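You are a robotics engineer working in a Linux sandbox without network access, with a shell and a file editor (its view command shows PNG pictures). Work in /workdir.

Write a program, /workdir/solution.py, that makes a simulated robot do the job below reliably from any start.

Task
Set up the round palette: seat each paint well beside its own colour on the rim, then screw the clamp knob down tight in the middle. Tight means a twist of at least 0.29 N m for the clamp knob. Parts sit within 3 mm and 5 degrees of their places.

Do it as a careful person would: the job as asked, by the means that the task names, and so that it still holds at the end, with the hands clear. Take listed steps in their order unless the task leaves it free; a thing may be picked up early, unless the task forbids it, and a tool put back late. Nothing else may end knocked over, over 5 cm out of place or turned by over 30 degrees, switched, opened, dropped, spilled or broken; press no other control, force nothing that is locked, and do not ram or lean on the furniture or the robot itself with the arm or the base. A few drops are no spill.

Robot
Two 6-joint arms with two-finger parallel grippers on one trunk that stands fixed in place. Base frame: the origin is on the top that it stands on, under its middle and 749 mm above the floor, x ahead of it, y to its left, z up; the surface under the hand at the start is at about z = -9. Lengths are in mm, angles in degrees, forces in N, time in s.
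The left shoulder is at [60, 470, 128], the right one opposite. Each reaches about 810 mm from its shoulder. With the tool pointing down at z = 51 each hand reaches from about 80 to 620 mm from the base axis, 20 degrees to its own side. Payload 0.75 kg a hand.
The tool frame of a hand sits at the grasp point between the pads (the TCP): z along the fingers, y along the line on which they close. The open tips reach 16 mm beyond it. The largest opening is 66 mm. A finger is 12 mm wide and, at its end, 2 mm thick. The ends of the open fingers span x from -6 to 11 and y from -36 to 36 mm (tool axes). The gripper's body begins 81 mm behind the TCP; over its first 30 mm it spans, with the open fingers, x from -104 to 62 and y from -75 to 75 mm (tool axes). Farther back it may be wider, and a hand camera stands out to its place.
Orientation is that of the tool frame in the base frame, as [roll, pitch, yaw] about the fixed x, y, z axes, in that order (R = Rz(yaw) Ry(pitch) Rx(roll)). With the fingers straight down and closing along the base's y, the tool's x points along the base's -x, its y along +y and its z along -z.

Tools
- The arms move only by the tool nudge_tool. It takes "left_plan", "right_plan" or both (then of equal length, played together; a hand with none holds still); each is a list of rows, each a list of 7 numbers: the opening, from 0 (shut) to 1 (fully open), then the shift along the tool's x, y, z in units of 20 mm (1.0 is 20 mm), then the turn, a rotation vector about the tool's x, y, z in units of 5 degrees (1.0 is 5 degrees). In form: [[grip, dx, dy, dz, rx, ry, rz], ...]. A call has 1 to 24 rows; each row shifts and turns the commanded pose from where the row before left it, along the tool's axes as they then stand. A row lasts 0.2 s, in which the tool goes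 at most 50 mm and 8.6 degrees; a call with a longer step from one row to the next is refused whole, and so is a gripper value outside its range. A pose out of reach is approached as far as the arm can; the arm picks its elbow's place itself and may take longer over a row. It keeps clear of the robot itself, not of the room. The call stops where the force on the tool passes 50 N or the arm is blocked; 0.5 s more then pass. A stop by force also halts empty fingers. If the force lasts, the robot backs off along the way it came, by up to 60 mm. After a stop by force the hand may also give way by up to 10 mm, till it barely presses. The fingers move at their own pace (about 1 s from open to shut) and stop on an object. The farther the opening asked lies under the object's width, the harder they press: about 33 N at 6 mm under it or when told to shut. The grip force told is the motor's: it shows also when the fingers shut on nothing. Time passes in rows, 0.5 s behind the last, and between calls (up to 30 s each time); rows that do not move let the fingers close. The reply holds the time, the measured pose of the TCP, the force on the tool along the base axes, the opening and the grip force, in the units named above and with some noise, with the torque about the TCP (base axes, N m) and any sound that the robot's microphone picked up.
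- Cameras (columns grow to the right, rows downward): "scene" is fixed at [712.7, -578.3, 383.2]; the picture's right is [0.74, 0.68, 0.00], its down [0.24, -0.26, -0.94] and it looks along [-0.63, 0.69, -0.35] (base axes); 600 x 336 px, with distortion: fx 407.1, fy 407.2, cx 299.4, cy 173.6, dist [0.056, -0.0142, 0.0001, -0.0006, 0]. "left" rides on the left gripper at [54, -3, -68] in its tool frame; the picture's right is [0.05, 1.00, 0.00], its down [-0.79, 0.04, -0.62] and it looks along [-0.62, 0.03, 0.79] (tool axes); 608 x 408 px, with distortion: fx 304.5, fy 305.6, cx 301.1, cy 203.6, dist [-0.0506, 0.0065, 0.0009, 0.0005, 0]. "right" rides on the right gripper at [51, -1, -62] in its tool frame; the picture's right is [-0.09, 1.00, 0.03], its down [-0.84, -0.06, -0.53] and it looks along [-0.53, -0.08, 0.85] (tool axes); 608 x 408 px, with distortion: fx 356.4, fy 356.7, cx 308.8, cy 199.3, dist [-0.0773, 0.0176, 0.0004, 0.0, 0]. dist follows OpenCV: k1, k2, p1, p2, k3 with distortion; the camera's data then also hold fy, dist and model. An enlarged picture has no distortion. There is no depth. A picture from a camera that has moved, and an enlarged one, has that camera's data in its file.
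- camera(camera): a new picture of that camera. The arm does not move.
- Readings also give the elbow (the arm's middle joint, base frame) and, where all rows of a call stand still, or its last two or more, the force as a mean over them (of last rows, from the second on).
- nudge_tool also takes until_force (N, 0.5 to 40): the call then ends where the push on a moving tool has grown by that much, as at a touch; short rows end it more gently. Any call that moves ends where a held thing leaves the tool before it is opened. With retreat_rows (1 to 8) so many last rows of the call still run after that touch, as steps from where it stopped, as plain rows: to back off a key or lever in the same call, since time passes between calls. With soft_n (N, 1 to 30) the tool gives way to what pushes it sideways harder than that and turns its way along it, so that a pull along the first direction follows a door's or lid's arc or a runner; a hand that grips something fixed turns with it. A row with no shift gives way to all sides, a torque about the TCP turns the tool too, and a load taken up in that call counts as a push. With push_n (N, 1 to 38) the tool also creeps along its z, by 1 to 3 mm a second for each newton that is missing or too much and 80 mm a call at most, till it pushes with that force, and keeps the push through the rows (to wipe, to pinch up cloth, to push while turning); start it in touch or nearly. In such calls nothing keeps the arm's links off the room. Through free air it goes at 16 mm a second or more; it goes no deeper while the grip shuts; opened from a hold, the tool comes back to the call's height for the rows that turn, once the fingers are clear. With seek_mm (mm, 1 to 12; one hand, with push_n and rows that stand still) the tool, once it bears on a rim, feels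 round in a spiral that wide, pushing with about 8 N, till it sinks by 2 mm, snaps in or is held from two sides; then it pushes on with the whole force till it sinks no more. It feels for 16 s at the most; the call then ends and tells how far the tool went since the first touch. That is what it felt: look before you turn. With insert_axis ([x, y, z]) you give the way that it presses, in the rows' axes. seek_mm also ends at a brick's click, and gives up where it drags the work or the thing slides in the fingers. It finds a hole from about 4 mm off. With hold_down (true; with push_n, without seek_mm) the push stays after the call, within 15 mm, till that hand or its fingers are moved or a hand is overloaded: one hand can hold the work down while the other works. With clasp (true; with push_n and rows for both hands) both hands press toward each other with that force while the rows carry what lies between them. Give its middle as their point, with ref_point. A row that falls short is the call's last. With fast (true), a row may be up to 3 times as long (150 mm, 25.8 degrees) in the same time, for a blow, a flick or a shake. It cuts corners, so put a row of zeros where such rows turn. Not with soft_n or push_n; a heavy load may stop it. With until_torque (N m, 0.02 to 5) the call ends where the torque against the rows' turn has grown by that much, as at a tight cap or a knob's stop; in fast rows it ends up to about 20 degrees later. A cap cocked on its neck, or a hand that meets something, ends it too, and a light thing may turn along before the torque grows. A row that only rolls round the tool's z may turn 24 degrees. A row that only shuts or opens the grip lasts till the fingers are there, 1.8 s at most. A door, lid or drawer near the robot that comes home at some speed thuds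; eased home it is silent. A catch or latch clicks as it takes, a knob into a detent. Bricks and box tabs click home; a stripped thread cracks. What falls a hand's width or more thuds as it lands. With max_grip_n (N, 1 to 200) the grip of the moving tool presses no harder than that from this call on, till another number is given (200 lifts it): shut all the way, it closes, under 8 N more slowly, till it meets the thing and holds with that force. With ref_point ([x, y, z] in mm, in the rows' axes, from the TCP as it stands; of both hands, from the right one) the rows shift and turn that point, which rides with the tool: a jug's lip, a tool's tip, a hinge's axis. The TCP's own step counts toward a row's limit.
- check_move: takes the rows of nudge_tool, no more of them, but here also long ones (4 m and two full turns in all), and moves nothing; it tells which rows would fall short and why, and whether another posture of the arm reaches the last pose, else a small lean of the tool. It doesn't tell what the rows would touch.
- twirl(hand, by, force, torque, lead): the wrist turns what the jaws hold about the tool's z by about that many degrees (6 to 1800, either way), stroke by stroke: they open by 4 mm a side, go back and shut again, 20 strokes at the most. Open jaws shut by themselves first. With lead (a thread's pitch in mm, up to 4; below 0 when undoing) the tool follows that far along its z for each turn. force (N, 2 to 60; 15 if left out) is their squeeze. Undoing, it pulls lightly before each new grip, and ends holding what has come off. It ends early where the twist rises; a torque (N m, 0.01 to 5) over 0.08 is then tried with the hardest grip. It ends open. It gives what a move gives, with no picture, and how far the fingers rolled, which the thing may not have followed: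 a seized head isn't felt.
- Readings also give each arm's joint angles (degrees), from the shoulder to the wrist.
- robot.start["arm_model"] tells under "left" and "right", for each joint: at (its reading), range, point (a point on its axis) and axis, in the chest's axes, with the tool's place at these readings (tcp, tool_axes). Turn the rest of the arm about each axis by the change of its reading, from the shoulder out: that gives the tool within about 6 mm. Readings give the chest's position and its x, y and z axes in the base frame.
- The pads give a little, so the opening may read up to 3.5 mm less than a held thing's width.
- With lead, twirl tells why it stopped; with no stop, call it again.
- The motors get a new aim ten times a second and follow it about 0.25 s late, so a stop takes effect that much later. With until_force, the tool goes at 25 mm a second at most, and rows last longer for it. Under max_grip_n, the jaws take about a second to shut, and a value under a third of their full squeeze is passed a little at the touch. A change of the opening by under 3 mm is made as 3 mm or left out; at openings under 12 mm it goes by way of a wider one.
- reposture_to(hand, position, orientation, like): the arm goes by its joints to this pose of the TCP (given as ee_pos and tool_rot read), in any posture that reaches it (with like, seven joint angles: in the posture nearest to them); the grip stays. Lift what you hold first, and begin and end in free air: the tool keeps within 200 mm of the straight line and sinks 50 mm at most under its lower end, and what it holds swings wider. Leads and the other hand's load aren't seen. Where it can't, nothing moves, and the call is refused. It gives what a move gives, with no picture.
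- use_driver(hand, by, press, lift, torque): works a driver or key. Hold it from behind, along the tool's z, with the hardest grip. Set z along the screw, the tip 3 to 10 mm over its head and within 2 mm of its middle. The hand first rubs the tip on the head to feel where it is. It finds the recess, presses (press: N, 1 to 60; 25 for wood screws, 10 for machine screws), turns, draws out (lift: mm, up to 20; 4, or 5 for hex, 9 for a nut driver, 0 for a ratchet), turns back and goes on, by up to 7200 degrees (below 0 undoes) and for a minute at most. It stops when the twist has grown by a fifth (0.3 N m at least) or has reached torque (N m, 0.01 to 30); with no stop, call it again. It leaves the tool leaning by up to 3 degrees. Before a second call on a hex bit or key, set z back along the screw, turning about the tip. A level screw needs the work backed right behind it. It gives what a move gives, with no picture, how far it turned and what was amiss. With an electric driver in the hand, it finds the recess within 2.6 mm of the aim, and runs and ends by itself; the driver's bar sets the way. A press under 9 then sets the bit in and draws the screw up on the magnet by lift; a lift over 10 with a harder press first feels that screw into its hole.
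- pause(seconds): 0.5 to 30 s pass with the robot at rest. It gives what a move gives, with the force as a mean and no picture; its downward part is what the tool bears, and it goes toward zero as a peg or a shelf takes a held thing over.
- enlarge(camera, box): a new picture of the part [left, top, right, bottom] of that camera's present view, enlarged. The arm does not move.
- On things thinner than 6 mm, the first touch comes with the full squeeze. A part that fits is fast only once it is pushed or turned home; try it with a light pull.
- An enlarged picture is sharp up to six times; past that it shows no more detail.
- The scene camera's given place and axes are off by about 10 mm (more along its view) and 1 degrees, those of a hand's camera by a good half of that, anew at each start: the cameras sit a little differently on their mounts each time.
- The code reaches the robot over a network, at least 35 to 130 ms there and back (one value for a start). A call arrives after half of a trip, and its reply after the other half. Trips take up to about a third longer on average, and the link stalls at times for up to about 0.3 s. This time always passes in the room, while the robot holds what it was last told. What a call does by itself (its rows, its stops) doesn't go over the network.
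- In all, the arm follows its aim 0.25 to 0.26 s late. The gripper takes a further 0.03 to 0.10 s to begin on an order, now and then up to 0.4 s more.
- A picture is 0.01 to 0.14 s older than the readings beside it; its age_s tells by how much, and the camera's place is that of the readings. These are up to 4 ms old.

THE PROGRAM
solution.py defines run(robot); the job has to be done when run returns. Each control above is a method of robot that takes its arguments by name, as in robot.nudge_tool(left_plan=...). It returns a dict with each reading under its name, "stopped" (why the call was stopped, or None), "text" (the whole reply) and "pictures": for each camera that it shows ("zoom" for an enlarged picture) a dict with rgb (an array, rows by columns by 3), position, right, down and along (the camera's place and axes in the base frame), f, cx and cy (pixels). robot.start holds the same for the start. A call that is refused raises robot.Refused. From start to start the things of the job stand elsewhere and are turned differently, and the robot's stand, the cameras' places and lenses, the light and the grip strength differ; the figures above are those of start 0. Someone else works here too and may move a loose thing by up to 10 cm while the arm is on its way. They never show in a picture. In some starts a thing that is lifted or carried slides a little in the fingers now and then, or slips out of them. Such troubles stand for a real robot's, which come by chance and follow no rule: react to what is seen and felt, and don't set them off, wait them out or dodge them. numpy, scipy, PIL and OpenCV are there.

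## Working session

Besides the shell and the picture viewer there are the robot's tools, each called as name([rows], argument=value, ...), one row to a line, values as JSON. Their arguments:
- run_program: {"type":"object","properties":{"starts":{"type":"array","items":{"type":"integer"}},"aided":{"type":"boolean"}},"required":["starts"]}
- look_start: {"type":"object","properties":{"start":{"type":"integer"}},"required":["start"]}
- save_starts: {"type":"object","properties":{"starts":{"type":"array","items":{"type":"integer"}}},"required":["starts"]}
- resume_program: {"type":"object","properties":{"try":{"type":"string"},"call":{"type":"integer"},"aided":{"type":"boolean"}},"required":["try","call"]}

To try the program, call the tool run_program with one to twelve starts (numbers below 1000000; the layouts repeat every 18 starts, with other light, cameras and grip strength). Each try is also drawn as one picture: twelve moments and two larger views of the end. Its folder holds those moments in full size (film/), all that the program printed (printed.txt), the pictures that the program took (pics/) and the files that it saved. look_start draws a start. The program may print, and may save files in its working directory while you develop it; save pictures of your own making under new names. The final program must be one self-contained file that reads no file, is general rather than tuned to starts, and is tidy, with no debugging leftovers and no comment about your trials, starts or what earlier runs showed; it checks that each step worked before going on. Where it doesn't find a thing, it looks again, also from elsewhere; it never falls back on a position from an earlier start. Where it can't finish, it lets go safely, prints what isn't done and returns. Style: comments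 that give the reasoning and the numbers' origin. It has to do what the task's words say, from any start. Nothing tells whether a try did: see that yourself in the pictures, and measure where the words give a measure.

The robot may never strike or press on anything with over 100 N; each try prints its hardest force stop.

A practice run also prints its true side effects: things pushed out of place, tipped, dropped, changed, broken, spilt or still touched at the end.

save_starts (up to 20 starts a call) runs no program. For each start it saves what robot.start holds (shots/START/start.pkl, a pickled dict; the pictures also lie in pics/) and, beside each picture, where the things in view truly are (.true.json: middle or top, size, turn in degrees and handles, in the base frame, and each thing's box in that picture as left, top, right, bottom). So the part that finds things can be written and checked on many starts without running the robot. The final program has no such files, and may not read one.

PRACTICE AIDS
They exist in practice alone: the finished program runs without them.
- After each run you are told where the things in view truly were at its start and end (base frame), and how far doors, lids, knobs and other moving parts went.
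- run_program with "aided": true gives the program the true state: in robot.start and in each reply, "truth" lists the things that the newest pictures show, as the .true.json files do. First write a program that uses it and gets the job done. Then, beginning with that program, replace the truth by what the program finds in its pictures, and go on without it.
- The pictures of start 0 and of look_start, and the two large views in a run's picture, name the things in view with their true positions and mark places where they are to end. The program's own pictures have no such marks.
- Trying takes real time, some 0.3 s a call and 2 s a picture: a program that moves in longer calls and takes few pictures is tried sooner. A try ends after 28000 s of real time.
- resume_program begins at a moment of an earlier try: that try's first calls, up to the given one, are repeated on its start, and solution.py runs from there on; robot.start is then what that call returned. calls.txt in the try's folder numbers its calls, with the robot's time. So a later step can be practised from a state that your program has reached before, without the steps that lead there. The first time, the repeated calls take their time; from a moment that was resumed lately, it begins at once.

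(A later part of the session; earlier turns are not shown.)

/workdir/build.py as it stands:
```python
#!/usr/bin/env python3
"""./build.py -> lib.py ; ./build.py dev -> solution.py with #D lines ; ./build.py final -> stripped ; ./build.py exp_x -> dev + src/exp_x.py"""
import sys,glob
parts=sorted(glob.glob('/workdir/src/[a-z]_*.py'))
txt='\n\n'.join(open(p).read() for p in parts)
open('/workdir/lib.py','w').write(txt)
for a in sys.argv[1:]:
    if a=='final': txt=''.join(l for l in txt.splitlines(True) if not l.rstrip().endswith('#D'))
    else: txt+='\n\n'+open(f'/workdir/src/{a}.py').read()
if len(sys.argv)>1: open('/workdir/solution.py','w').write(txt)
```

```bash
cd /workdir && cat src/i_job.py
```

```text
# ------------------------------------------------------------------------------------------
# The job
# ------------------------------------------------------------------------------------------

# Where a thing is to go: the poses that it passes at the end, and the pocket if it is one.
Goal = collections.namedtuple("Goal", "path pocket")
Way = collections.namedtuple("Way", "cost hand grasp goal")

# How a well enters its pocket: (mm outward, mm of its heel over the rim, degrees nose down).
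# The pocket leaves about 1 mm of play, less than the arm's scatter. So the nose is dipped in
# where the pocket is wider and slid to the hub: the ribs then guide it, and the heel drops in.
FUNNEL = ((4, 28, 10), (4, 11, 10), (4, 2, 10), (-2, 2, 10))
PITCH = 1.25        # of the stud's M8 thread
TIGHT = 0.29        # N m
KNOB_PUSH = 25.0    # N: with it the tips' friction on the flange doubles the twist that the pads pass on
RIM_PUSH = 20.0     # N: at 85 mm from the middle, fingertips and table then resist about 1 N m


class Job:
    def __init__(self, robot):
        self.robot = robot
        self.hands = left, right = [Hand(robot, side) for side in SIDES]
        left.other, right.other = right, left
        self.scene = Scene(self.hands)
        self.hand = self.hands[0]       # the hand at work
        self.load = None                # the thing that it carries,
        self.held = self.source = None  # its pose in the tool's frame, and where it was taken from
        self.lost = None                # a thing that has left the fingers unseen
        self.on_stud = self.tight = False
        self.setbacks = 0
        self.tried = []                 # the tool's poses for all the grasps so far
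        self.idle_twists = []           # what the wrist reads after turning the knob freely

    def attempt(self, step, *arguments):
        """Tells whether a step worked. If not, the hand gets free so that the work can go on."""
        try:
            step(*arguments)
            return True
        except (Trouble, self.robot.Refused) as trouble:
            print(f"Setback: {trouble}")
            self.setbacks += 1
            note("TROUBLE", trouble)  #D
            for remedy in (self.put_back, self.hand.relax, self.hand.open, self.hand.withdraw):
                with contextlib.suppress(Trouble, self.robot.Refused):
                    remedy()
            return False

    def put_back(self):
        """Put back what is still held, and have it looked for in any case."""
        hand, thing, self.load = self.hand, self.load, None
        if thing and not self.on_stud:      # a knob whose thread has caught would carry the palette off
            self.lost = thing
            hand.grip(0)
            thing.frame = hand.tool @ self.held
            for place in (thing.origin, self.source):
                if self.holds(thing) and self.is_free(place, thing) and hand.reaches(self.tool_for(place), 0):
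                    with contextlib.suppress(Trouble):
                        return self.set_down(thing, place)

    def is_free(self, place, thing, margin=35):
        return all(distance(place, other.frame) > margin for other in self.scene.things if other is not thing)

    def holds(self, thing):
        return thing.widths[0] < self.hand.gap < thing.widths[1]

    # --- Choosing how to move a thing ---

    def has_room(self, thing, tool):
        """Whether the open fingers and the gripper's body keep clear of the other things."""
        others = self.scene.obstacles(thing)
        tips = apply(tool, FINGERTIP + np.outer(np.linspace(-1, 1, 15), [0, thing.opening / 2 + 4, 0]))
        others = others[others[:, 2] > tips[:, 2].min() - 2]
        return (np.all(length(tips[:, None, :2] - others[:, :2]) > 9)
                and gripper_corners(tool)[:, 2].min() > self.scene.stud()[2] + 5)

    def ways(self, thing, frame, goals, grasps=None):
        """The ways to bring a thing from this pose to one of the goals, the best first."""
        def strain(hand, grasp, path):
            tools = [place @ grasp.tool for place in path]
            tools.append(shift(z=max(0, hand.cruise - tools[0][2, 3])) @ tools[0])
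            fine = all(map(hand.reaches, tools)) and self.has_room(thing, tools[-2])
            return max(map(hand.strain, tools)) if fine else np.inf

        ways = []
        for hand, grasp in itertools.product(self.hands, grasps or thing.grasps()):
            cost = grasp.cost + strain(hand, grasp, [shift(z=60) @ frame, frame]) / 2
            if cost < np.inf:
                # Rather than do the same again (within 15 mm and some 35 degrees), come from another side.
                cost += 20 * sum(np.all(np.abs(frame @ grasp.tool - tool) < [0.6, 0.6, 0.6, 15]) for tool in self.tried)
                ways += [Way(cost + strain(hand, grasp, goal.path), hand, grasp.tool, goal) for goal in goals]
        return sorted((way for way in ways if way.cost < np.inf), key=lambda way: way.cost)

    def into_pocket(self, pocket):
        kit, seat = self.scene.kit, self.scene.seat(pocket)
        heel = shift(kit.corners[1, 0], 0, -kit.well_height)
        path = [seat @ shift(out, 0, kit.pocket_depth + up) @ heel @ turn(y=-dip) @ inverse(heel)
                for out, up, dip in FUNNEL]
        return Goal(path + [seat @ shift(z=-1)], pocket)

    def vacated(self, well):
        """The poses at which wells once stood, and near which nothing but this one is now."""
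        return [other.origin for other in self.scene.wells if self.is_free(other.origin, well, 70)]

    def well_ways(self, well):
        """The ways home; after them, those to a stopover from which a fresh grasp gets it there."""
        wells, home = self.scene.wells, [self.into_pocket(well.home)]
        taken = {other.pocket for other in wells if other is not well}
        if well.home not in taken:
            yield from self.ways(well, well.frame, home)
        stopovers = [self.into_pocket(k) for k in set(range(6)) - taken - {well.home, well.pocket}]
        stopovers += [Goal([spot], None) for spot in self.vacated(well) if distance(spot, well.frame) > 70]
        useful = [goal for goal in stopovers if well.home in taken or self.ways(well, goal.path[-1], home)]
        yield from (way._replace(cost=way.cost + 100) for way in self.ways(well, well.frame, useful))

    def knob_ways(self, knob):
        goals = [Goal([pose(self.scene.stud(), (0, 0, yaw))], None) for yaw in range(0, 360, 45)]
        return self.ways(knob, knob.frame, goals)

    def choose(self, thing, ways):
        """The first of the ways on which the robot would not meet itself."""
        for way in itertools.islice(ways, 150):
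            self.hand = self.scene.use(way.hand)
            if way.hand.route(thing.frame @ way.grasp) and way.hand.route(way.goal.path[-1] @ way.grasp):
                note("==", thing.name, way.hand.side, way.cost, way.grasp[:3, 3], "lean", 180 - tilt_of(way.grasp), "pocket", way.goal.pocket, "spare", way.hand.chain.spare(thing.frame @ way.grasp), way.hand.chain.spare(way.goal.path[-1] @ way.grasp))  #D
                return way
        self.lost = thing       # it may have been mistaken for something else, or moved since
        raise Trouble(f"neither hand can bring {thing.name} from {thing.frame[:2, 3].round()} to its place")

    # --- Picking up and putting down ---

    def take(self, thing, ways_of):
        """Pick a thing up, and give the goal that this grasp was chosen for."""
        for _ in range(5):
            planned = thing.frame
            _, hand, grasp, goal = self.choose(thing, ways_of(thing))
            self.tried.append(planned @ grasp)
            hand.opening = thing.opening
            # It may have been moved meanwhile, so look from afar and again just before gripping.
            for height, go in ((60, hand.travel), (20, hand.move)):
                go(shift(z=height) @ thing.frame @ grasp)
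                if not self.scene.spot(thing, hand.look()):
                    self.scene.search(thing)
                    break
                if distance(thing.frame, planned) > 15 or length(turn_of(inverse(planned) @ thing.frame)) > 12:
                    break
            else:
                hand.lower(thing.frame @ grasp)
                note("  at", inverse(thing.frame) @ hand.tool @ inverse(grasp), hand.force)  #D
                hand.grip(0)
                if not self.holds(thing):
                    raise Trouble(f"the fingers shut to {hand.gap} mm, not on {thing.name}")
                # The fingers centre the thing between them; otherwise it lies as it was met.
                met = inverse(hand.tool) @ thing.frame @ grasp
                self.load, self.source = thing, thing.frame
                self.held = pose(met[:3, 3] * [1, 0, 1]) @ inverse(grasp)
                hand.rise(25)
                self.see_load()
                return goal
        raise Trouble(f"{thing.name} was elsewhere each time that the hand got there")

    def see_load(self):
        """Measure how the load lies in the fingers: it may have slid, or swivelled between the pads."""
        hand, thing, view = self.hand, self.load, self.hand.look()
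        pinch = pose(FINGERTIP)

        def fit(swivel, spread):
            held = pinch @ turn(y=swivel) @ inverse(pinch) @ self.held
            return thing.fit(view, hand.tool @ held, spread, inverse(held) @ pinch)

        found = fit(0, (1, 0.2, 1, 0.15, 0.15, 0.5))
        if found.support < 0.72:    # the fingers hide half of it, so a swivel counts only if it fits far better
            freer = [fit(swivel, (2, 0.3, 2, 0.5, 0.5, 2)) for swivel in (0, 7, -7, 15, -15, 25, -25)]
            note("  freer", found.support, np.array([f.support for f in freer]) * 10)  #D
            found = max([found] + freer, key=lambda other: other.support
                        - 0.015 * length(turn_of(inverse(hand.tool @ self.held) @ other.frame)))
        note("  held", inverse(hand.tool @ self.held) @ found.frame, found.support, found.shown, hand.gap, hand.force)  #D
        if found.support < 0.5 or not self.holds(thing):
            raise Trouble(f"{thing.name} is not to be seen in the fingers")
        thing.frame, self.held = found.frame, inverse(hand.tool) @ found.frame
        return view

    def tool_for(self, frame):
        """The tool's pose that puts the load at this one."""
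        return frame @ inverse(self.held)

    def carry(self, place):
        """Bring the load to a place over the palette, which is worked out anew once that is in view."""
        for _ in range(3):
            aim = place()
            self.hand.travel(self.tool_for(aim))
            self.check()
            if distance(aim, place()) < 12:
                return
        raise Trouble("the palette was elsewhere each time that the hand got there")

    def steer(self, place, touch):
        """Bring the load to a place close by. Where friction holds it short, aim once more and beyond."""
        beyond = np.zeros(3)
        for _ in range(2):
            self.hand.move(self.tool_for(pose(beyond) @ place()), 3, touch)
            self.check()
            error = self.load.frame[:3, 3] - place()[:3, 3]
            note("  OFF", int(beyond.any()), inverse(place()) @ self.load.frame, self.hand.force)  #D
            if length(error[:2]) < 2.5 and error[2] < 3.5:
                return
            beyond = -error.clip(-4, 4) * touch     # a free move counts from the measured pose anyway

    def check(self):
        """See the load and the palette in one picture, so that the arm's errors cancel."""
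        if not self.scene.see_palette(self.see_load()):
            raise Trouble("the palette is not under the hand")

    def release(self, thing):
        self.hand.grip(thing.release)
        self.load = None

    def set_down(self, thing, frame):
        self.hand.travel(self.tool_for(shift(z=25) @ frame))
        self.hand.lower(self.tool_for(shift(z=-1) @ frame))
        thing.frame = frame
        self.release(thing)
        self.hand.rise(22)

    # --- The wells ---

    def unseated(self):
        return [well for well in self.scene.wells if well.pocket != well.home]

    def urgency(self, well):
        """A well that lies on the palette goes first, then awkward ones, while the pockets beside theirs are free."""
        way = next(self.well_ways(well), None)
        if not way or any(other.pocket == well.home for other in self.scene.wells):
            return -1 if way and well.pocket is not None else -2
        return way.cost + 1000 * (distance(well.frame, self.scene.palette) < self.scene.kit.radius)

    def move_well(self):
        well = max(self.unseated(), key=self.urgency)
        goal = self.take(well, self.well_ways)
        well.pocket = None
        if goal.pocket is None:
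            return self.set_down(well, goal.path[-1])
        for _ in range(3):
            self.carry(lambda: self.into_pocket(goal.pocket).path[0])
            for stage in range(1, len(goal.path)):
                self.steer(lambda: self.into_pocket(goal.pocket).path[stage], touch=stage > 1)
            aside, proud = self.misfit(well.frame, goal.pocket)
            note("  DOWN", aside, proud)  #D
            if aside < 4 and proud < self.scene.kit.pocket_depth - 3:       # it will drop the rest
                break
        else:
            raise Trouble(f"{well.name} does not go into its pocket")
        self.release(well)
        well.pocket = goal.pocket
        self.hand.rise(22)

    def right_well(self, well):
        """Carry a well that is on its side to a free spot, tip it and let it settle on its base."""
        self.lost = well
        goals = [Goal([well.tipped(spot, yaw)], None)
                 for spot in self.vacated(well) or [well.origin] for yaw in range(0, 360, 45)]
        _, hand, grasp, goal = self.choose(well, self.ways(well, well.frame, goals, well.toppled_grasps()))
        hand.opening = well.height + 26
        hand.travel(shift(z=30) @ well.frame @ grasp)
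        hand.lower(well.frame @ grasp)
        hand.grip(0)
        note("  RIGHT", hand.gap, hand.force)  #D
        if abs(hand.gap - well.height) > 5:
            raise Trouble(f"the fingers shut to {hand.gap} mm, not on {well.name}")
        self.load, self.held, self.source = well, inverse(grasp), well.frame
        hand.rise(70)       # it hangs lower than the usual cruising height allows for
        hand.travel(self.tool_for(shift(z=70) @ goal.path[0]))
        hand.lower(self.tool_for(goal.path[0]))
        well.frame, self.load = goal.path[0], None
        hand.grip(FULL_GAP)
        hand.withdraw()

    def misfit(self, frame, pocket):
        """How far the worst corners of a well at this pose lie beside and above their places."""
        corners = self.scene.kit.corners
        errors = apply(inverse(self.scene.seat(pocket)) @ frame, corners) - corners
        return length(errors[:, :2]).max(), errors[:, 2].max()

    def sits(self, well, view):
        """Whether the well looks seated. One that rides on a rib or the rim is over 3 mm proud."""
        seat, view = self.scene.seat(well.pocket), self.scene.without_loose(view)
        found = well.fit(view, seat, (3, 3, 3, 3, 3, 4))
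        aside, proud = self.misfit(found.frame, well.pocket)
        note("  SITS", well.name, inverse(seat) @ found.frame, found.support, found.shown, aside, proud, np.angle(well.colour, deg=True))  #D
        if found.shown < 0.6 and any(distance(seat, thing.frame) < 60 for thing in self.scene.things
                                     if thing not in self.scene.seated()):
            return True     # something lies on it; it is looked at again when that is gone
        well.frame = found.frame
        if found.support < 0.7:
            return False
        well.colour += 3 * well_tint(view, well.kit, well.frame)        # a close view outweighs the survey's
        return aside < 2.5 and proud < 2.2

    def inspect_wells(self):
        """Check all the wells in the palette; one that looks amiss gets a second look from another side."""
        doubtful = self.scene.seated()
        for view in itertools.islice(self.scene.palette_views(), 2):
            doubtful = [well for well in doubtful if not self.sits(well, view)]
            if not doubtful:
                break
        for well in doubtful:
            print(f"Setback: {well.name} does not sit flat in its pocket")
            self.setbacks += 1
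            well.pocket = None
        self.scene.name_wells()

    # --- The knob ---

    def clamp(self):
        scene = self.scene
        if not self.on_stud:
            self.set_on_stud()
        # The nearer arm is the stiffer one, so it turns the knob while the other holds the palette.
        self.hand = min(self.hands, key=lambda hand: length(scene.stud() - hand.chain.shoulder))
        held_at = self.hold_palette(scene.use(self.hand.other))
        # The wrist rolls within its range, and keeps the gripper's long side 60 degrees from the other hand.
        away = wrap(self.hand.bearing(scene.stud()) - held_at + 180)
        first, last = np.clip([away - 120, away + 120], -160, 160)
        note("  rolls", first, last)  #D
        self.run_down(first, last - first)
        self.tighten(first, last - first)
        self.hand.other.withdraw()
        self.hand.open()
        note("  END", truth(self.hand))  #D

    def sunk(self):
        """How far the knob's underside was last seen below the stud's top."""
        return self.scene.stud()[2] - self.scene.knob.frame[2, 3]

    def to_go(self):
        """How far it then was above the wells."""
        kit = self.scene.kit
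        return kit.stud_top - (kit.well_height - kit.pocket_depth) - self.sunk()

    def set_on_stud(self):
        """Lower the knob onto the stud, which it must meet within about 1 mm, and start the thread."""
        scene, knob = self.scene, self.scene.knob
        yaw = yaw_of(self.take(knob, self.knob_ways).path[0])
        hand = self.hand

        def over_stud(height):
            return pose(scene.stud() + [0, 0, height], (0, 0, yaw))

        self.carry(lambda: over_stud(15))
        for again in range(5):
            self.steer(lambda: over_stud(8), touch=False)
            self.on_stud = True
            self.steer(lambda: over_stud(3), touch=False)
            hand.move(self.tool_for(over_stud(-4)), 3, touch=True)
            self.check()
            note("  K", knob.frame[:3, 3] - scene.stud(), tilt_of(knob.frame), hand.force)  #D
            # Feeling for the hole drags the palette if the knob is already in, so that comes second.
            if again and self.sunk() < 0.7:     # the pictures' error: it may be resting on the stud's top
                hand.seek()
                self.check()
            # Nothing holds the palette yet, so the strokes are short, and end if it turns along.
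            before = scene.palette
            for _ in range(3):
                self.stroke(52)
                self.check()
                if abs(yaw_of(inverse(before) @ scene.palette)) > 3:
                    break
            # The thread begins 1 to 3 mm up the hole, so depth tells little. A light pull tells if it has caught.
            sunk, tool = self.sunk(), hand.tool
            hand.move(shift(z=6) @ tool, 3, touch=True)
            self.check()
            note("  K pull", sunk, self.sunk(), hand.tool[2, 3] - tool[2, 3], hand.force)  #D
            if self.sunk() > max(sunk, 0) - 1.5:
                hand.move(tool, 3, touch=True)
                self.release(knob)
                return hand.withdraw()
            self.on_stud = False
        raise Trouble("the knob's thread does not catch")

    def stroke(self, angle):
        """Turn the held knob clockwise by this angle, or as far as the wrist goes. Gives the angle turned."""
        hand, axis = self.hand, pose(self.scene.knob.frame[:3, 3])
        helix = (axis @ pose((0, 0, -part * PITCH / 360), (0, 0, -part)) @ inverse(axis) @ hand.tool
                 for part in np.arange(6.5, angle + 1, 6.5))
        poses = [hand.tool, *itertools.takewhile(hand.reaches, helix)]
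        # Aiming 3 mm low till the last row gives a light push, which keeps the knob on its thread.
        hand.go([shift(z=-3) @ tool for tool in poses] + poses[-1:], touch=True)
        note("  stroke", hand.angles[5], hand.gap, hand.twist, hand.force, hand.other.force, truth(hand))  #D
        self.idle_twists.append(hand.twist)
        return 6.5 * (len(poses) - 1)

    def see_knob(self, view):
        """Bring the knob on its stud, and the palette under it, up to date."""
        scene, sunk = self.scene, self.sunk()
        if not scene.see_palette(view):
            raise Trouble("the palette is not under the hand")
        found = scene.knob.fit(view, pose(scene.stud() - [0, 0, sunk]), (1.5, 1.5, 3, 0.5, 0.5, 0.1))
        note("  knob", turn(z=-yaw_of(self.hand.tool))[:3, :3] @ (found.frame[:3, 3] - scene.stud()), found.support, found.shown, yaw_of(scene.palette))  #D
        if found.support < 0.5:
            if sunk < 5:        # deeper than that, it cannot have come off
                self.on_stud, self.lost = False, scene.knob
            raise Trouble("the knob is not to be seen on the stud")
        scene.knob.frame = found.frame

    def regrip(self, roll, clear):
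        """Take the knob afresh, with the wrist at this roll."""
        hand, knob = self.hand, self.scene.knob

        def grasp(height):
            return pose(knob.frame[:3, 3]) @ knob.grasp(hand.bearing(knob.frame[:3, 3]) - roll, clear=clear + height)

        if hand.other.force[2] < RIM_PUSH / 2:
            raise Trouble(f"the {hand.other.side} hand no longer presses on the rim")
        hand.grip(knob.release)
        if length(hand.tool[:3, 3] - grasp(0)[:3, 3]) < 10 and tilt_of(hand.tool) > 175:
            hand.rise(5)        # tips that brush the flange would turn the knob back
            hand.go(hand.swing(hand.tool, grasp(6)))
        else:
            hand.travel(grasp(25))
        self.see_knob(hand.look())
        hand.lower(grasp(0))
        hand.grip(0)
        note("  regrip", hand.side, hand.gap, hand.force, self.sunk())  #D
        if not self.holds(knob):
            raise Trouble(f"the fingers shut to {hand.gap} mm, not on the knob")

    def hold_palette(self, hand):
        """Press the rim down with shut fingers, leaning outward to leave room. Gives the spot's bearing."""
        scene = self.scene

        def on_rim(bearing, height):    # the tip's corner, midway across the rim
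            return pointing_down(scene.palette[:3, 3] + polar(0.89 * scene.kit.radius, bearing, height),
                                 bearing, 38) @ pose(-FINGER[2])

        # Straight towards its own shoulder the wrist would be at its limit; ahead of that there is most room.
        ahead = np.array([45, 60, 35, 75, 90, -45, -35, -60])
        bearings = hand.bearing(scene.palette[:3, 3]) + 180 - hand.outward * ahead
        bearings = sorted((b for b in bearings if hand.reaches(on_rim(b, 0)) and hand.reaches(on_rim(b, 60))),
                          key=lambda b: hand.strain(on_rim(b, 0)) // 10)
        bearing = next((b for b in bearings if hand.route(on_rim(b, 0))), None)
        if bearing is None:
            raise Trouble(f"the {hand.side} hand cannot reach the rim")
        hand.travel(on_rim(bearing, 25))
        hand.grip(0)
        if not scene.see_palette(hand.look()) or distance(hand.tool, on_rim(bearing, 25)) > 20:
            raise Trouble("the palette is not under the hand")
        hand.move(on_rim(bearing, 12), 5)
        hand.move(on_rim(bearing, 2), 3, touch=True)
        hand.press(RIM_PUSH)
        note("  hold", hand.side, bearing, hand.force, inverse(on_rim(bearing, 0)) @ hand.tool)  #D
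        if abs(hand.tool[2, 3] - on_rim(bearing, 0)[2, 3]) > 5:
            raise Trouble(f"the {hand.side} hand has not come to rest at the rim's height")
        return bearing

    def run_down(self, roll, span):
        """Turn the knob stroke by stroke till it is about half a turn short of the wells."""
        turned, start = 0, self.sunk()
        while turned < 12 * 360:        # twice the thread's length
            self.regrip(roll, 3)
            if turned > 900 and self.sunk() < min(start + 1, 4):
                self.on_stud = False
                raise Trouble("the knob turns without going down")
            if self.to_go() < 0.8:      # the pictures give this to about 0.5 mm
                return
            turned += self.stroke(min(span, (self.to_go() - 0.5) / PITCH * 360))
            if self.to_go() < 2.5 and self.hand.twist > TIGHT:      # it has met them sooner
                return
        raise Trouble("the knob has not come down on the wells")

    def twists(self, span):
        """Turn the held knob in small steps; gives each step and the twist after it, less the wrist's friction."""
        hand, start = self.hand, self.hand.tool
        friction = max(np.median(self.idle_twists or 0), 0.12)      # the wrist alone reads at least this
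        waist, recent = hand.angles[0], [TIGHT, TIGHT]
        # Beyond 6 mm of drift the knob is rolling out of the pads, and at 50 N a call would stop.
        while span > 8 and distance(hand.tool, start) < 6 and length(hand.force) < 43:
            step = 8 if max(recent[-2:]) < 0.1 else 2.5
            # The twist levers the hand sideways, where the waist is soft; so the waist pushes back.
            gave_way, waist = hand.angles[0] - waist, hand.angles[0]
            hand.roll(step, -3 * gave_way)
            if not self.holds(self.scene.knob):
                raise Trouble("the knob has slipped out of the fingers")
            span -= step
            recent.append(hand.twist - friction)
            SEEN.append([span, *truth(hand), recent[-1] * 100, hand.force[2], distance(hand.tool, start)])  #D
            yield step, recent[-1]

    def tighten(self, roll, span):
        """Turn on till the twist is enough.

        The reading comes from the wrist motor and chatters by 0.1 N m, so the aim is a mean of over twice
        the twist asked for. The longer the pads slip short of it, the more of that margin is given up.
        """
        hand, aim = self.hand, 2.3 * TIGHT
        for _ in range(int(4 * 360 / span)):
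            self.regrip(roll, 1)
            hand.press(KNOB_PUSH)
            last_four = collections.deque([0.0] * 4, 4)
            for step, twist in self.twists(span):
                last_four.append(twist)
                if twist > TIGHT / 2:
                    aim = max(aim - 0.0015 * step, 1.25 * TIGHT)
                self.tight = np.mean(last_four) > aim or twist > 2.6 * TIGHT
                if self.tight:
                    break
            note("  TWIST", aim, hand.gap, hand.force, self.tight, *("\n   " + " ".join("%3.0f" % x for x in row) for row in np.array(SEEN).T)); SEEN.clear()  #D
            hand.relax()
            if self.tight:
                return
        raise Trouble("the twist on the knob does not rise far enough")

    # --- All of it ---

    def work(self):
        self.clear_away()
        self.scene.survey()
        for _ in range(30):     # six wells, their stopovers, the knob, and setbacks
            toppled = [well for well in self.scene.wells if tilt_of(well.frame) > 75]
            if toppled:
                self.attempt(self.right_well, toppled[0])
            elif self.unseated():
                self.attempt(self.move_well)
            else:
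                self.attempt(self.clamp)
                self.clear_away()
            self.take_stock()
            if self.tight or self.setbacks > 10:
                return

    def take_stock(self):
        """See what the last step has really left behind."""
        if self.on_stud and self.attempt(self.see_knob, next(self.scene.palette_views())):
            self.tight = self.tight and self.to_go() < 3        # higher up it is only jammed
        if self.lost:
            self.scene.search(self.lost)
            self.lost = None
        if self.tight or not self.on_stud:
            self.inspect_wells()

    def clear_away(self):
        """Back both hands out and park them: the one at work first, unless the other is in its way."""
        hand, other = self.hand, self.hand.other
        for step in (other.withdraw, hand.withdraw, hand.park, other.park, hand.park):
            with contextlib.suppress(Trouble, self.robot.Refused):
                step()
        note("  away", truth(hand), truth(other))  #D

    def report(self):
        missing = [f"{well.name} is not seated" for well in self.unseated()]
        missing += ["no well is seated"] * (not self.scene.wells) + ["the clamp knob is not tight"] * (not self.tight)
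        print("Not done: " + "; ".join(missing) if missing else "Done: six wells are seated and the knob is tight.")


def run(robot):
    job = Job(robot)
    job.attempt(job.work)
    job.clear_away()
    job.report()
```

```bash
cd /workdir && ./build.py && cat src/d_shapes.py | sed -n 1,200p; cat src/exp_knobdrop.py; cat dat.py; ls runs | tail -8
```

```text
# ------------------------------------------------------------------------------------------
# Shapes. The numbers are proportions measured in close pictures, for a palette 190 mm across;
# the kit's real size is measured anew and multiplies them all.
# ------------------------------------------------------------------------------------------

# A finger's outline from the hand camera, in the tool's frame with the jaws shut: down its near
# outer ridge, along the end of its tip, and up its far inner ridge.
FINGER = np.array([[13.4, 13.9, -11.8], [8.5, 0, 16.2], [-1.9, -0.1, 16.2], [-13.5, 3.1, -15.8]])
FINGERTIP = np.array([3.3, 0.0, 16.2])      # the middle of the tip's end


def finger_edges(gap):
    edges = []
    for side in (-1, 1):
        ridge, near, far, back = (FINGER + [0, gap / 2, 0]) * [1, side, 1]
        edges += [Edges.line(ridge, near, 24, BRIGHT, across=[-1, 0, 0])[:-1],
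                  Edges.line(near, far, 10, BRIGHT, across=[0, side, 0])[1:],
                  Edges.line(far, back, 24, BRIGHT, across=[0, side, 0])]
    return sum(edges[1:], edges[0])


def finger_bodies(gap):
    """Convex pieces that together cover the fingers as the hand camera sees them."""
    blade = np.r_[FINGER, [[15.5, 21, -26], [-22, 5, -40], [-22, 5, -55], [15, 25, -55]]]
    root = np.array([[14.5, 15, -22], [14.5, 29, -22], [19, 30, -35], [19, 30, -55], [-10, 15, -55]])
    return [(body + [0, gap / 2, 0]) * [1, side, 1] for side in (-1, 1) for body in (blade, root)]


class Kit:
    """The shapes of the palette, a well and the knob, at a given size.

    The palette's frame is at its middle, level with the rim, with a pocket along x. A well's is in
    the middle of its top, x towards the curved wall. The knob's is in the middle of its underside.
    """

    def __init__(self, size=1.0):
        s = self.size = size
        self.radius, self.rim_height, self.pocket_depth = 95 * s, 24.7 * s, 8.7 * s
        self.stud_top = 23.4 * s
        self.well_height, self.wall, self.paint_depth = 22.2 * s, 3.2 * s, 9 * s
        self.seat_radius = 43.6 * s
        self.flange_radius, self.flange_height = 25.3 * s, 7 * s
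        self.head_radius, self.knob_height = 14.6 * s, 22.4 * s

        # The printed ring is bright against the grey dish, and vivid against its white margin.
        angles = np.arange(2.0, 360, 4)
        painted = angles[np.abs((angles + 30) % 60 - 30) < 23]
        self.ring = (Edges.circle(70.7 * s, 0, angles, BRIGHT, -1) + Edges.circle(93.25 * s, 0, angles[::2], BRIGHT)
                     + Edges.circle(71.65 * s, 0, painted, VIVID, -1) + Edges.circle(92.6 * s, 0, painted, VIVID))
        ribs = [Edges.line(polar(22 * s, a, -1.2 * s), polar(66 * s, a, -1.2 * s), 10, BRIGHT, 2 * s)
                for a in range(30, 360, 60)]
        gaps = [Edges.line(polar(73 * s, a + k * 4.7), polar(91 * s, a + k * 4.7), 3, VIVID, across=polar(k, a - 90))
                for a in range(30, 360, 60) for k in (-1, 1)]
        self.palette = sum(ribs + gaps, self.ring + Edges.circle(11.6 * s, 9 * s, angles[::5], BRIGHT))

        # The middle line of a well's wall, whose top is whiter than anything beside it.
        half = np.array([[-23.27, -7.73, 0], [15.93, -30.23, 0], [21.54, -15.5, 0]])
        self.corners = np.r_[half, [[23.27, 0, 0]], half[::-1] * [1, -1, 1]] * s
        self.well_strip = Edges.polygon(self.corners, 2.5 * s, WHITE, self.wall)
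        self.well_top = self.well_strip.beside(-self.wall / 2, WHITE, -1) + self.well_strip.beside(self.wall / 2, WHITE)
        self.well_body = np.r_[self.corners * 1.08, self.corners * 1.08 - [0, 0, self.well_height]]
        # Seen from above, a well on its side is a white block.
        block = np.sign(polar(1, range(45, 360, 90))) * [25 * s, self.well_height / 2, 0]
        self.well_block = Edges.polygon(block, 2.5 * s, WHITE)

    def seat(self, pocket):
        """A seated well's pose in the palette's frame."""
        return turn(z=60 * pocket) @ shift(self.seat_radius, 0, self.well_height - self.pocket_depth)

    def shows_in_well(self, points, eye, margin):
        """Which of these points inside a well its walls do not hide from the eye."""
        at_top = points + (eye - points) * points[:, 2:] / (points[:, 2:] - eye[2])
        beyond = np.einsum("pkd,kd->pk", at_top[:, None] - self.well_strip.points, self.well_strip.across)
        return np.all(beyond < -self.wall / 2 - margin, axis=1)

    def paint(self, eye, grazing=0.0):
        """The paint's outline from this point of the well's frame: the near walls cut it off."""
        strip = self.well_strip
        behind = np.sum((strip.points - eye) * strip.across, 1) - self.wall / 2
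        level_line = strip[behind > grazing * eye[2]].beside(-self.wall / 2, PURE, z=-self.paint_depth)
        return (strip[behind < 0].beside(-self.wall / 2 - 0.15, PURE)
                + level_line[self.shows_in_well(level_line.points, eye, 0)])

    def well(self, eye):
        # On a wall that is seen within 9 degrees of edge on, the paint's level merges with the wall's top.
        return self.paint(eye, grazing=0.15) + self.well_top

    def seated_well(self, eye):
        """Those edges of a well's top beside which no white wall shows."""
        strip = self.well_strip[::2]
        far = np.sum((strip.points - eye) * strip.across, 1) > 0
        return strip[far].beside(self.wall / 2, WHITE) + strip[~far].beside(-self.wall / 2 - 0.15, PURE)

    def toppled_well(self, eye, up):
        """Both edges of those walls that face the eye and are lit from above."""
        brim = self.well_strip.beside(self.wall / 2, WHITE)
        brim = brim[(brim.across @ up > 0.3) & (np.sum((eye - brim.points) * brim.across, 1) > 0)]
        return (Edges(brim.points, brim.along, [0, 0, 1], WHITE)
                + Edges(brim.points - [0, 0, self.well_height], brim.along, [0, 0, -1], WHITE))

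    def knob(self, eye):
        """The knob's dark outline as seen from this point of its own frame."""
        angles = np.arange(0.0, 360, 5)
        low, middle, high = 3 * self.size, 5 * self.size, self.knob_height
        near = polar(1, angles) @ eye > self.flange_radius      # there the flange's lower edge shows
        flange = Edges.circle(self.flange_radius, np.where(near, low, middle), angles, BRIGHT, -1)
        head = Edges.circle(self.head_radius, high, angles, BRIGHT, -1)

        def radius_at(points, z):       # how far from the axis the line of sight passes at height z
            return length((eye + (points - eye) * ((z - eye[2]) / (points[:, 2] - eye[2]))[:, None])[:, :2])

        return (flange[np.minimum(radius_at(flange.points, high), radius_at(flange.points, high / 2))
                       > self.head_radius + 1]
                + head[radius_at(head.points, middle) > self.flange_radius + 1])
def _run(robot):
    job = Job(robot); sc = job.scene
    rng = np.random.default_rng(int(abs(robot.start['left_ee_pos'][0] * 10 + robot.start['right_ee_pos'][1] * 1000)))
    job.clear_away(); sc.survey(); thing = sc.knob
    def drop():
        job.take(thing, job.knob_ways); note('KNOB OK')
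        d = thing.origin[:3, 3] - sc.palette[:3, 3]
        for _ in range(50):
            off = rng.uniform(-90, -20)
            f = pose(sc.palette[:3, 3] + polar(sc.kit.radius + off, np.degrees(np.arctan2(d[1], d[0])) + rng.uniform(-40, 40), 42), (0, 0, rng.uniform(0, 360)))
            if job.hand.reaches(job.tool_for(f)) and job.hand.route(job.tool_for(f)): break
        job.hand.travel(job.tool_for(f)); job.hand.grip(job.hand.gap + 16); p = robot.pause(seconds=1.5)
        note('DROP', thing.name, off, [(x['centre'], x['tilt']) for x in p.get('truth', []) if thing.name.split()[1] in x['name']])
        raise Trouble('x')
    def go():
        while job.unseated():
            job.attempt(job.move_well); job.take_stock()
        for _ in range(6):
            job.attempt(drop); job.take_stock()
    job.attempt(go)
    job.clear_away()
_print = print
def print(*a, **k):
    if k or not str(a[0]).endswith(': x'): _print(*a, **k)
import pickle,cv2,numpy as np,glob
np.set_printoptions(suppress=True,linewidth=200,precision=2)
def load(run):
    d=pickle.load(open(run+'/data.pkl','rb'))
    for x in d['D']: x['pic']['rgb']=cv2.imdecode(x['pic'].pop('png'),1)
    return d
def lab(x,i=''):
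    im=x['pic']['rgb'][...,::-1].copy();cv2.putText(im,f"{i} {x['side'][0]} {x['tag'][:14]}",(3,24),0,0.9,(0,255,0),2);return im
RUNS=['runs/006_start0']+sorted(glob.glob('runs/008_*'))
from lib import *
import mont
def cam(p):
    T=np.eye(4);T[:3,:3]=Rotation.from_matrix(np.array([p['right'],p['down'],p['along']]).T).as_matrix();T[:3,3]=p['position'];return T
def draw(v,pts,im=None,col=(0,255,0),z=1):
    if im is None: im=cv2.resize(v.rgb[...,::-1].astype(np.uint8),None,fx=z,fy=z,interpolation=cv2.INTER_CUBIC)
    for u in v.project(pts).reshape(-1,2): cv2.circle(im,tuple(np.round(((u+.5)*z-.5)*8).astype(int)),10,col,-1,cv2.LINE_AA,3)
    return im
def pic(path):
    import json
    p=json.load(open(path+'.json'));p['rgb']=cv2.imread(path+'.png')[...,::-1];return p
def calib(D):
    M={}
    for h in SIDES:
        x=[x for x in D if x['side']==h and x['tag']=='fingers'][2]
        v=View(x['pic'],inverse(x['tool'])@cam(x['pic']))
        f=v.fit(finger_edges(x['gap']),np.eye(4),[6,6,6,.3,.3,.3],(20,14,8,4,2,1));M[h]=inverse(f.frame)@v.frame
    return M
def view(x,M,tool=None):
    tool=x['tool'] if tool is None else tool
    return View(x['pic'],tool@M[x['side']]).without(*[apply(tool,b) for b in finger_bodies(x['gap'])])
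def dbg(r):
    r=sorted(glob.glob('runs/*'+r))[-1];d=pickle.load(open(r+'/dbg.pkl','rb'))
    for s in d['shots']: s['pic']['rgb']=cv2.imdecode(s['png'],1)
    d['txt']=open(r+'/printed.txt').read()+''.join(open(f).read() for f in glob.glob(r+'/notes.txt'));return d
def sview(s): return View(s['pic'],s['tool']@s['mount']).without(*[apply(s['tool'],b) for b in finger_bodies(s['gap'])])
054_start47
054_start48
055_start36
055_start47
055_start50
056_start36
056_start47
056_start50
```

```bash
cd /workdir && for r in 056_start36 056_start50 056_start47; do echo == $r; grep -n "== the clamp" runs/$r/notes.txt | head -1; awk '/== the clamp/{f=1} f' runs/$r/notes.txt | cut -c1-170 | head -40; done
```

```text
== 056_start36
225:[93] == the clamp knob right 0.25 [ 1.0  1.7 26.0] lean 0.00 pocket None spare 308.03 46.44
[93] == the clamp knob right 0.25 [ 1.0  1.7 26.0] lean 0.00 pocket None spare 308.03 46.44
[94]   spot the clamp knob [ 2.3  3.3 -5.9  0.4 -0.1  0.0] 0.93 1.00 4
[95]   spot the clamp knob [ 0.3 -0.1 -1.6  0.2 -0.0  0.0] 0.92 1.00 5
[95]   at [ 0.7 -1.6 -0.7 -0.3 -0.0 -0.4] [1.7 0.9 2.6]
[96]   held [-0.0 -0.1 -0.4  0.0 -0.0 -0.0] 1.00 0.74 27.70 [-0.4 -0.4 -4.5]
[96] KNOB OK
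[96] DROP the clamp knob -85.97 [([248.0, 3.0, 40.0], 0)]
[96] TROUBLE x
[124]   spot the clamp knob [  8.6  12.1 -58.3   1.0   0.8  77.2] 0.61 0.82 1
[125]   palette [ 0.2  0.0 -0.3  0.1  0.4  0.1] 0.74 0.76
[125]   SITS the ultramarine well [-0.8  0.2 -0.7 -1.3  0.1 -0.1] 0.99 0.89 0.81 -0.09 -120.55
[125]   SITS the permanent rose well [ 0.5 -0.3 -0.1  0.1 -1.0 -0.7] 0.97 0.88 0.94 0.29 -11.48
[125]   SITS the scarlet well [ 0.4 -0.1 -0.4 -0.1 -0.7 -0.1] 0.96 0.90 0.41 -0.10 9.26
[125]   SITS the gamboge well [ 0.5 -0.4 -1.3 -0.0 -0.7 -0.2] 0.79 0.91 0.80 -1.05 45.36
[125]   SITS the phthalo blue well [ 1.0  0.4 -1.6  0.6 -0.3  0.4] 0.81 0.92 1.32 -1.19 -146.07
[125]   SITS the lemon yellow well [-1.1 -0.7  1.5  0.0 -1.5  0.7] 0.39 0.97 1.55 2.11 58.69
[126]   palette [-1.5 -0.7 -0.2  0.2  0.0 -0.2] 0.78 0.78
[126]   SITS the lemon yellow well [ 0.9  0.7 -1.5  3.0 -3.4 -0.1] 0.61 0.73 1.21 0.96 58.69
[126] TROUBLE neither hand can bring the clamp knob from [274.0  15.0] to its place
[154]   spot the clamp knob [ 1.2  1.0  1.8  0.1 -0.0 -0.0] 0.60 0.81 1
[155]   palette [1.6 0.8 0.4 0.1 0.4 0.2] 0.81 0.67
[155]   SITS the ultramarine well [-0.8  0.2 -0.6 -1.3 -0.1 -0.1] 0.99 0.89 0.86 0.12 -120.51
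[155]   SITS the permanent rose well [ 0.5 -0.4 -0.2  0.0 -0.7 -0.8] 0.97 0.86 1.06 0.09 -11.38
[155]   SITS the scarlet well [ 0.5 -0.3 -0.7 -0.2 -0.8 -0.0] 0.90 0.85 0.58 -0.28 9.26
[155]   SITS the gamboge well [ 0.7 -0.3 -1.2 -0.4 -0.2 -0.6] 0.81 0.91 1.06 -0.90 45.23
[155]   SITS the phthalo blue well [ 1.0  0.4 -1.4  0.2 -0.1  0.1] 0.87 0.62 1.13 -1.30 -145.90
[155] TROUBLE neither hand can bring the clamp knob from [275.0  16.0] to its place
[183]   spot the clamp knob [-331.4   35.1   -3.3    0.1    0.0   -0.0] 0.57 1.00 2
[184]   palette [ 0.3 -0.2 -0.2  0.1  0.4  0.0] 0.84 0.73
[184]   SITS the ultramarine well [-0.7  0.2 -0.5 -1.4 -0.2 -0.1] 0.98 1.00 0.83 0.23 -120.47
[184]   SITS the permanent rose well [ 0.5 -0.3 -0.1  0.2 -0.3 -0.7] 0.98 0.98 0.96 0.03 -11.29
[184]   SITS the scarlet well [ 0.5 -0.2 -0.5 -0.2 -0.6 -0.2] 0.97 1.00 0.61 -0.23 9.26
[184]   SITS the gamboge well [ 0.5 -0.5 -1.2 -0.1 -0.6 -0.5] 0.77 1.00 0.98 -0.96 45.15
[184]   SITS the phthalo blue well [ 1.0  0.1 -1.1 -0.8  0.1 -0.0] 0.84 0.57 1.01 -0.65 -145.76
[184] TROUBLE neither hand can bring the clamp knob from [-56.0  52.0] to its place
[208]   spot the clamp knob [-1.2  0.3 -0.2  0.1 -0.0  0.0] 0.57 1.00 1
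[209]   palette [-0.2  0.3  0.0  0.1  0.4 -0.0] 0.83 0.72
[209]   SITS the ultramarine well [-0.7  0.2 -0.5 -1.1 -0.1 -0.1] 0.99 1.00 0.80 0.10 -120.44
[209]   SITS the permanent rose well [ 0.5 -0.5 -0.5 -0.2 -0.7 -0.7] 1.00 0.93 1.07 -0.25 -11.21
[209]   SITS the scarlet well [ 0.5 -0.1 -0.4 -0.2 -0.4 -0.2] 0.98 0.94 0.58 -0.19 9.27
== 056_start50
198:[87] == the clamp knob right 0.21 [ 1.7  1.0 26.8] lean 0.00 pocket None spare 354.79 53.32
[87] == the clamp knob right 0.21 [ 1.7  1.0 26.8] lean 0.00 pocket None spare 354.79 53.32
[88]   spot the clamp knob [ -6.7 -14.0  -1.1  -0.0   0.2  -0.0] 1.00 1.00 6
[88] == the clamp knob right 0.94 [ 1.7 -1.0 26.8] lean 0.00 pocket None spare 368.32 53.35
[89]   spot the clamp knob [-0.7  0.4 -0.8 -0.1  0.5  0.0] 1.00 1.00 8
[90]   spot the clamp knob [ 0.1  0.3 -0.5 -0.2  0.6 -0.0] 1.00 0.97 7
[90]   at [ 0.5  0.1  0.4  0.0 -0.3 -0.1] [ 1.0 -0.6  2.4]
[91]   held [-0.1  0.2  0.0  0.0  0.0  0.0] 1.00 0.74 30.60 [-0.1  0.1 -5.0]
[91] KNOB OK
[91] DROP the clamp knob -54.72 [([243.0, -26.0, 44.0], 0)]
[91] TROUBLE x
[92]   spot the clamp knob [ -7.2 -13.6 -14.2  14.7 -27.5 -28.7] 0.99 1.00 3
[93]   palette [ 0.1 -0.1 -0.0  0.1  0.3 -0.0] 0.95 0.73
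[93]   SITS the gamboge well [0.4 0.1 0.5 0.5 0.2 0.3] 0.95 0.57 0.64 0.75 41.88
[93]   SITS the scarlet well [ 0.2  0.0 -0.2  0.3 -0.5 -0.6] 0.98 0.96 0.59 0.17 5.96
[93]   SITS the permanent rose well [ 0.5  0.2 -0.2 -0.2  0.1 -0.2] 0.98 1.00 0.61 -0.12 -14.01
[93]   SITS the ultramarine well [ 0.6 -0.5 -0.7 -0.0  0.1 -0.1] 0.99 0.96 0.87 -0.64 -122.10
[93]   SITS the lemon yellow well [-0.0 -0.2 -0.8  0.3  0.7 -0.5] 0.97 0.85 0.50 -0.43 55.87
[93]   SITS the phthalo blue well [-0.4 -0.3 -0.6 -0.2  0.3 -0.2] 0.97 0.69 0.63 -0.40 -147.20
[93] == the clamp knob right 0.62 [ 1.0  1.7 26.8] lean 0.00 pocket None spare 222.93 53.51
[95]   spot the clamp knob [-0.2  0.0  0.6 11.7 -2.5 -3.1] 0.97 1.00 3
[95] == the clamp knob right 25.98 [ 1.2  0.7 27.9] lean 12.00 pocket None spare 238.86 97.34
[97]   spot the clamp knob [ -0.1  -0.6   0.6 -31.5  24.8   0.1] 0.97 1.00 3
[97] == the clamp knob right 0.86 [-1.0  1.7 26.8] lean 0.00 pocket None spare 120.90 53.48
[98]   spot the clamp knob [ 0.1  0.5  0.1 -0.0 -0.1 -0.0] 1.00 1.00 1
[99]   spot the clamp knob [-0.3  0.1 -1.2  0.2 -0.1  0.0] 1.00 0.94 1
[99]   at [-0.9  0.1 -1.2  0.2  0.3 -0.0] [1.1 1.2 2.2]
[100]   held [-0.3 -0.1 -0.0  0.0  0.0  0.0] 1.00 0.72 30.60 [-0.6  0.4 -5.1]
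[100] KNOB OK
[100] DROP the clamp knob -54.35 [([272.0, -17.0, 44.0], 0)]
[100] TROUBLE x
[103]   spot the clamp knob [ -4.2  -2.4 -20.3  -6.7 -23.5 171.2] 0.72 1.00 2
[104]   palette [ 0.1 -0.0  0.3  0.1  0.3  0.0] 0.92 0.74
[104]   SITS the gamboge well [ 0.7 -0.2  1.4 -0.1 -2.6 -0.2] 0.83 0.53 0.83 2.54 41.88
[104]   SITS the scarlet well [ 0.3  0.3 -0.6  0.3 -0.6 -0.9] 0.94 0.48 0.86 -0.27 5.85
[104]   SITS the permanent rose well [ 0.6  0.2 -0.4 -0.3 -0.2 -0.3] 0.98 1.00 0.83 -0.20 -14.15
[104]   SITS the ultramarine well [ 0.7 -0.6 -0.8 -0.1 -0.0 -0.1] 0.99 0.98 0.98 -0.74 -122.13
[104]   SITS the lemon yellow well [ 0.0 -0.0 -0.6 -0.4  0.4 -0.2] 0.98 1.00 0.20 -0.41 55.66
[104]   SITS the phthalo blue well [-0.3 -0.4 -0.8 -0.6  0.2 -0.2] 0.97 0.70 0.59 -0.46 -147.15
[104] == the clamp knob left 0.20 [ 1.0 -1.7 26.8] lean 0.00 pocket None spare 99.37 94.31
[112]   spot the clamp knob [ 0.2 -0.0  0.1  0.5 -1.6  0.1] 0.71 1.00 2
== 056_start47
182:[78] == the clamp knob right 8.32 [ 1.0  1.7 26.5] lean 0.00 pocket None spare 324.89 40.00
[78] == the clamp knob right 8.32 [ 1.0  1.7 26.5] lean 0.00 pocket None spare 324.89 40.00
[79]   spot the clamp knob [ -2.4 -10.0  -3.0   0.0  -0.0  -0.0] 0.98 0.76 4
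[80]   spot the clamp knob [-0.2  0.1 -0.9  0.3  0.2  0.0] 1.00 1.00 3
[80]   at [ 0.9  0.3 -0.4  0.2 -0.1  0.1] [1.5 0.5 2.7]
[81]   held [ 0.2  0.3  0.1 -0.0 -0.0 -0.0] 0.95 0.78 29.70 [ 0.2 -0.9 -5.1]
[81] KNOB OK
[81] DROP the clamp knob -45.62 [([187.0, 3.0, 45.0], 0)]
[81] TROUBLE x
[82]   spot the clamp knob [ -1.0   3.1 -17.2  40.9 -12.0   8.2] 0.94 1.00 2
[83]   palette [-0.9  0.2 -0.0 -0.1  0.0 -0.2] 0.83 0.64
[83]   SITS the scarlet well [ 0.8  0.1 -0.5  0.7 -0.1  0.2] 0.98 0.86 0.96 -0.04 2.57
[83]   SITS the gamboge well [-0.3  0.2 -1.2 -0.0  0.5 -0.3] 1.00 0.66 0.46 -0.93 39.60
[83]   SITS the lemon yellow well [-0.9 -0.4 -0.5  0.1  0.5 -0.4] 0.94 0.62 1.18 -0.33 55.43
[83]   SITS the permanent rose well [ 0.4 -0.1 -0.6 -0.2 -0.3 -0.0] 0.98 1.00 0.47 -0.41 -17.03
[83]   SITS the phthalo blue well [ 0.9  0.5 -0.4 -0.3  0.3  0.3] 0.96 0.89 1.28 -0.20 -150.87
[83]   SITS the ultramarine well [ 0.3  0.0 -0.7 -0.2 -0.1 -0.5] 0.97 1.00 0.62 -0.59 -124.23
[83] == the clamp knob right 26.50 [ 2.7  4.6 26.8] lean 12.00 pocket None spare 211.74 47.80
[85]   spot the clamp knob [-0.2  0.3 -0.0 -2.2 -0.4 -0.1] 0.97 1.00 2
[85] == the clamp knob right 26.51 [ 0.7  1.2 27.7] lean 12.00 pocket None spare 208.22 79.60
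[87]   spot the clamp knob [ 0.1 -0.2  0.2 -1.3 -1.1 -0.0] 0.97 1.00 3
[87] == the clamp knob right 46.47 [ 0.7  1.2 27.7] lean 12.00 pocket None spare 205.23 79.60
[89]   spot the clamp knob [ 0.0  0.2 -0.1  2.1  3.3 -7.4] 0.96 1.00 3
[89] == the clamp knob right 46.53 [ 2.7  4.6 26.8] lean 12.00 pocket None spare 206.06 47.80
[91]   spot the clamp knob [ 0.0 -0.0 -0.0 -0.9  0.2  0.1] 0.96 1.00 3
[91] == the clamp knob right 66.53 [ 2.7  4.6 26.8] lean 12.00 pocket None spare 202.39 47.80
[93]   spot the clamp knob [ 0.1  0.0 -0.2 -0.1 -2.7  7.3] 0.94 1.00 2
[93] TROUBLE the clamp knob was elsewhere each time that the hand got there
[94]   palette [ 0.2 -0.2  0.2 -0.1  0.0 -0.0] 0.84 0.66
[94]   SITS the scarlet well [ 0.8  0.1 -0.4  0.6 -0.2  0.2] 0.98 0.90 0.92 0.01 2.59
[94]   SITS the gamboge well [-0.3  0.2 -1.1 -0.0  0.5 -0.2] 1.00 0.67 0.44 -0.88 39.41
[94]   SITS the lemon yellow well [-0.9 -0.4 -0.6  0.5  0.8 -0.5] 0.93 0.59 1.32 -0.23 55.30
[94]   SITS the permanent rose well [ 0.4 -0.1 -0.6 -0.3 -0.2 -0.1] 0.98 1.00 0.45 -0.35 -17.01
[94]   SITS the phthalo blue well [ 1.0  0.4 -0.6 -0.5  0.3  0.4] 0.97 0.85 1.28 -0.41 -150.86
[94]   SITS the ultramarine well [ 0.3  0.0 -0.7 -0.2 -0.2 -0.6] 0.97 1.00 0.62 -0.57 -124.19
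[94] == the clamp knob right 66.50 [ 0.7  1.2 27.7] lean 12.00 pocket None spare 207.73 79.71
[96]   spot the clamp knob [ 0.1  0.0  0.3  0.6  1.5 -7.3] 0.96 1.00 3
[96] == the clamp knob right 86.55 [ 2.7  4.6 26.8] lean 12.00 pocket None spare 205.41 47.90
[98]   spot the clamp knob [-0.3 -0.2 -0.3  0.1 -1.0  7.4] 0.99 1.00 2
[98] == the clamp knob right 86.61 [ 0.0  5.3 26.8] lean 12.00 pocket None spare 206.98 51.10
[100]   spot the clamp knob [ 0.2  0.1 -0.1 -1.1  0.5 -0.1] 0.99 1.00 3
```

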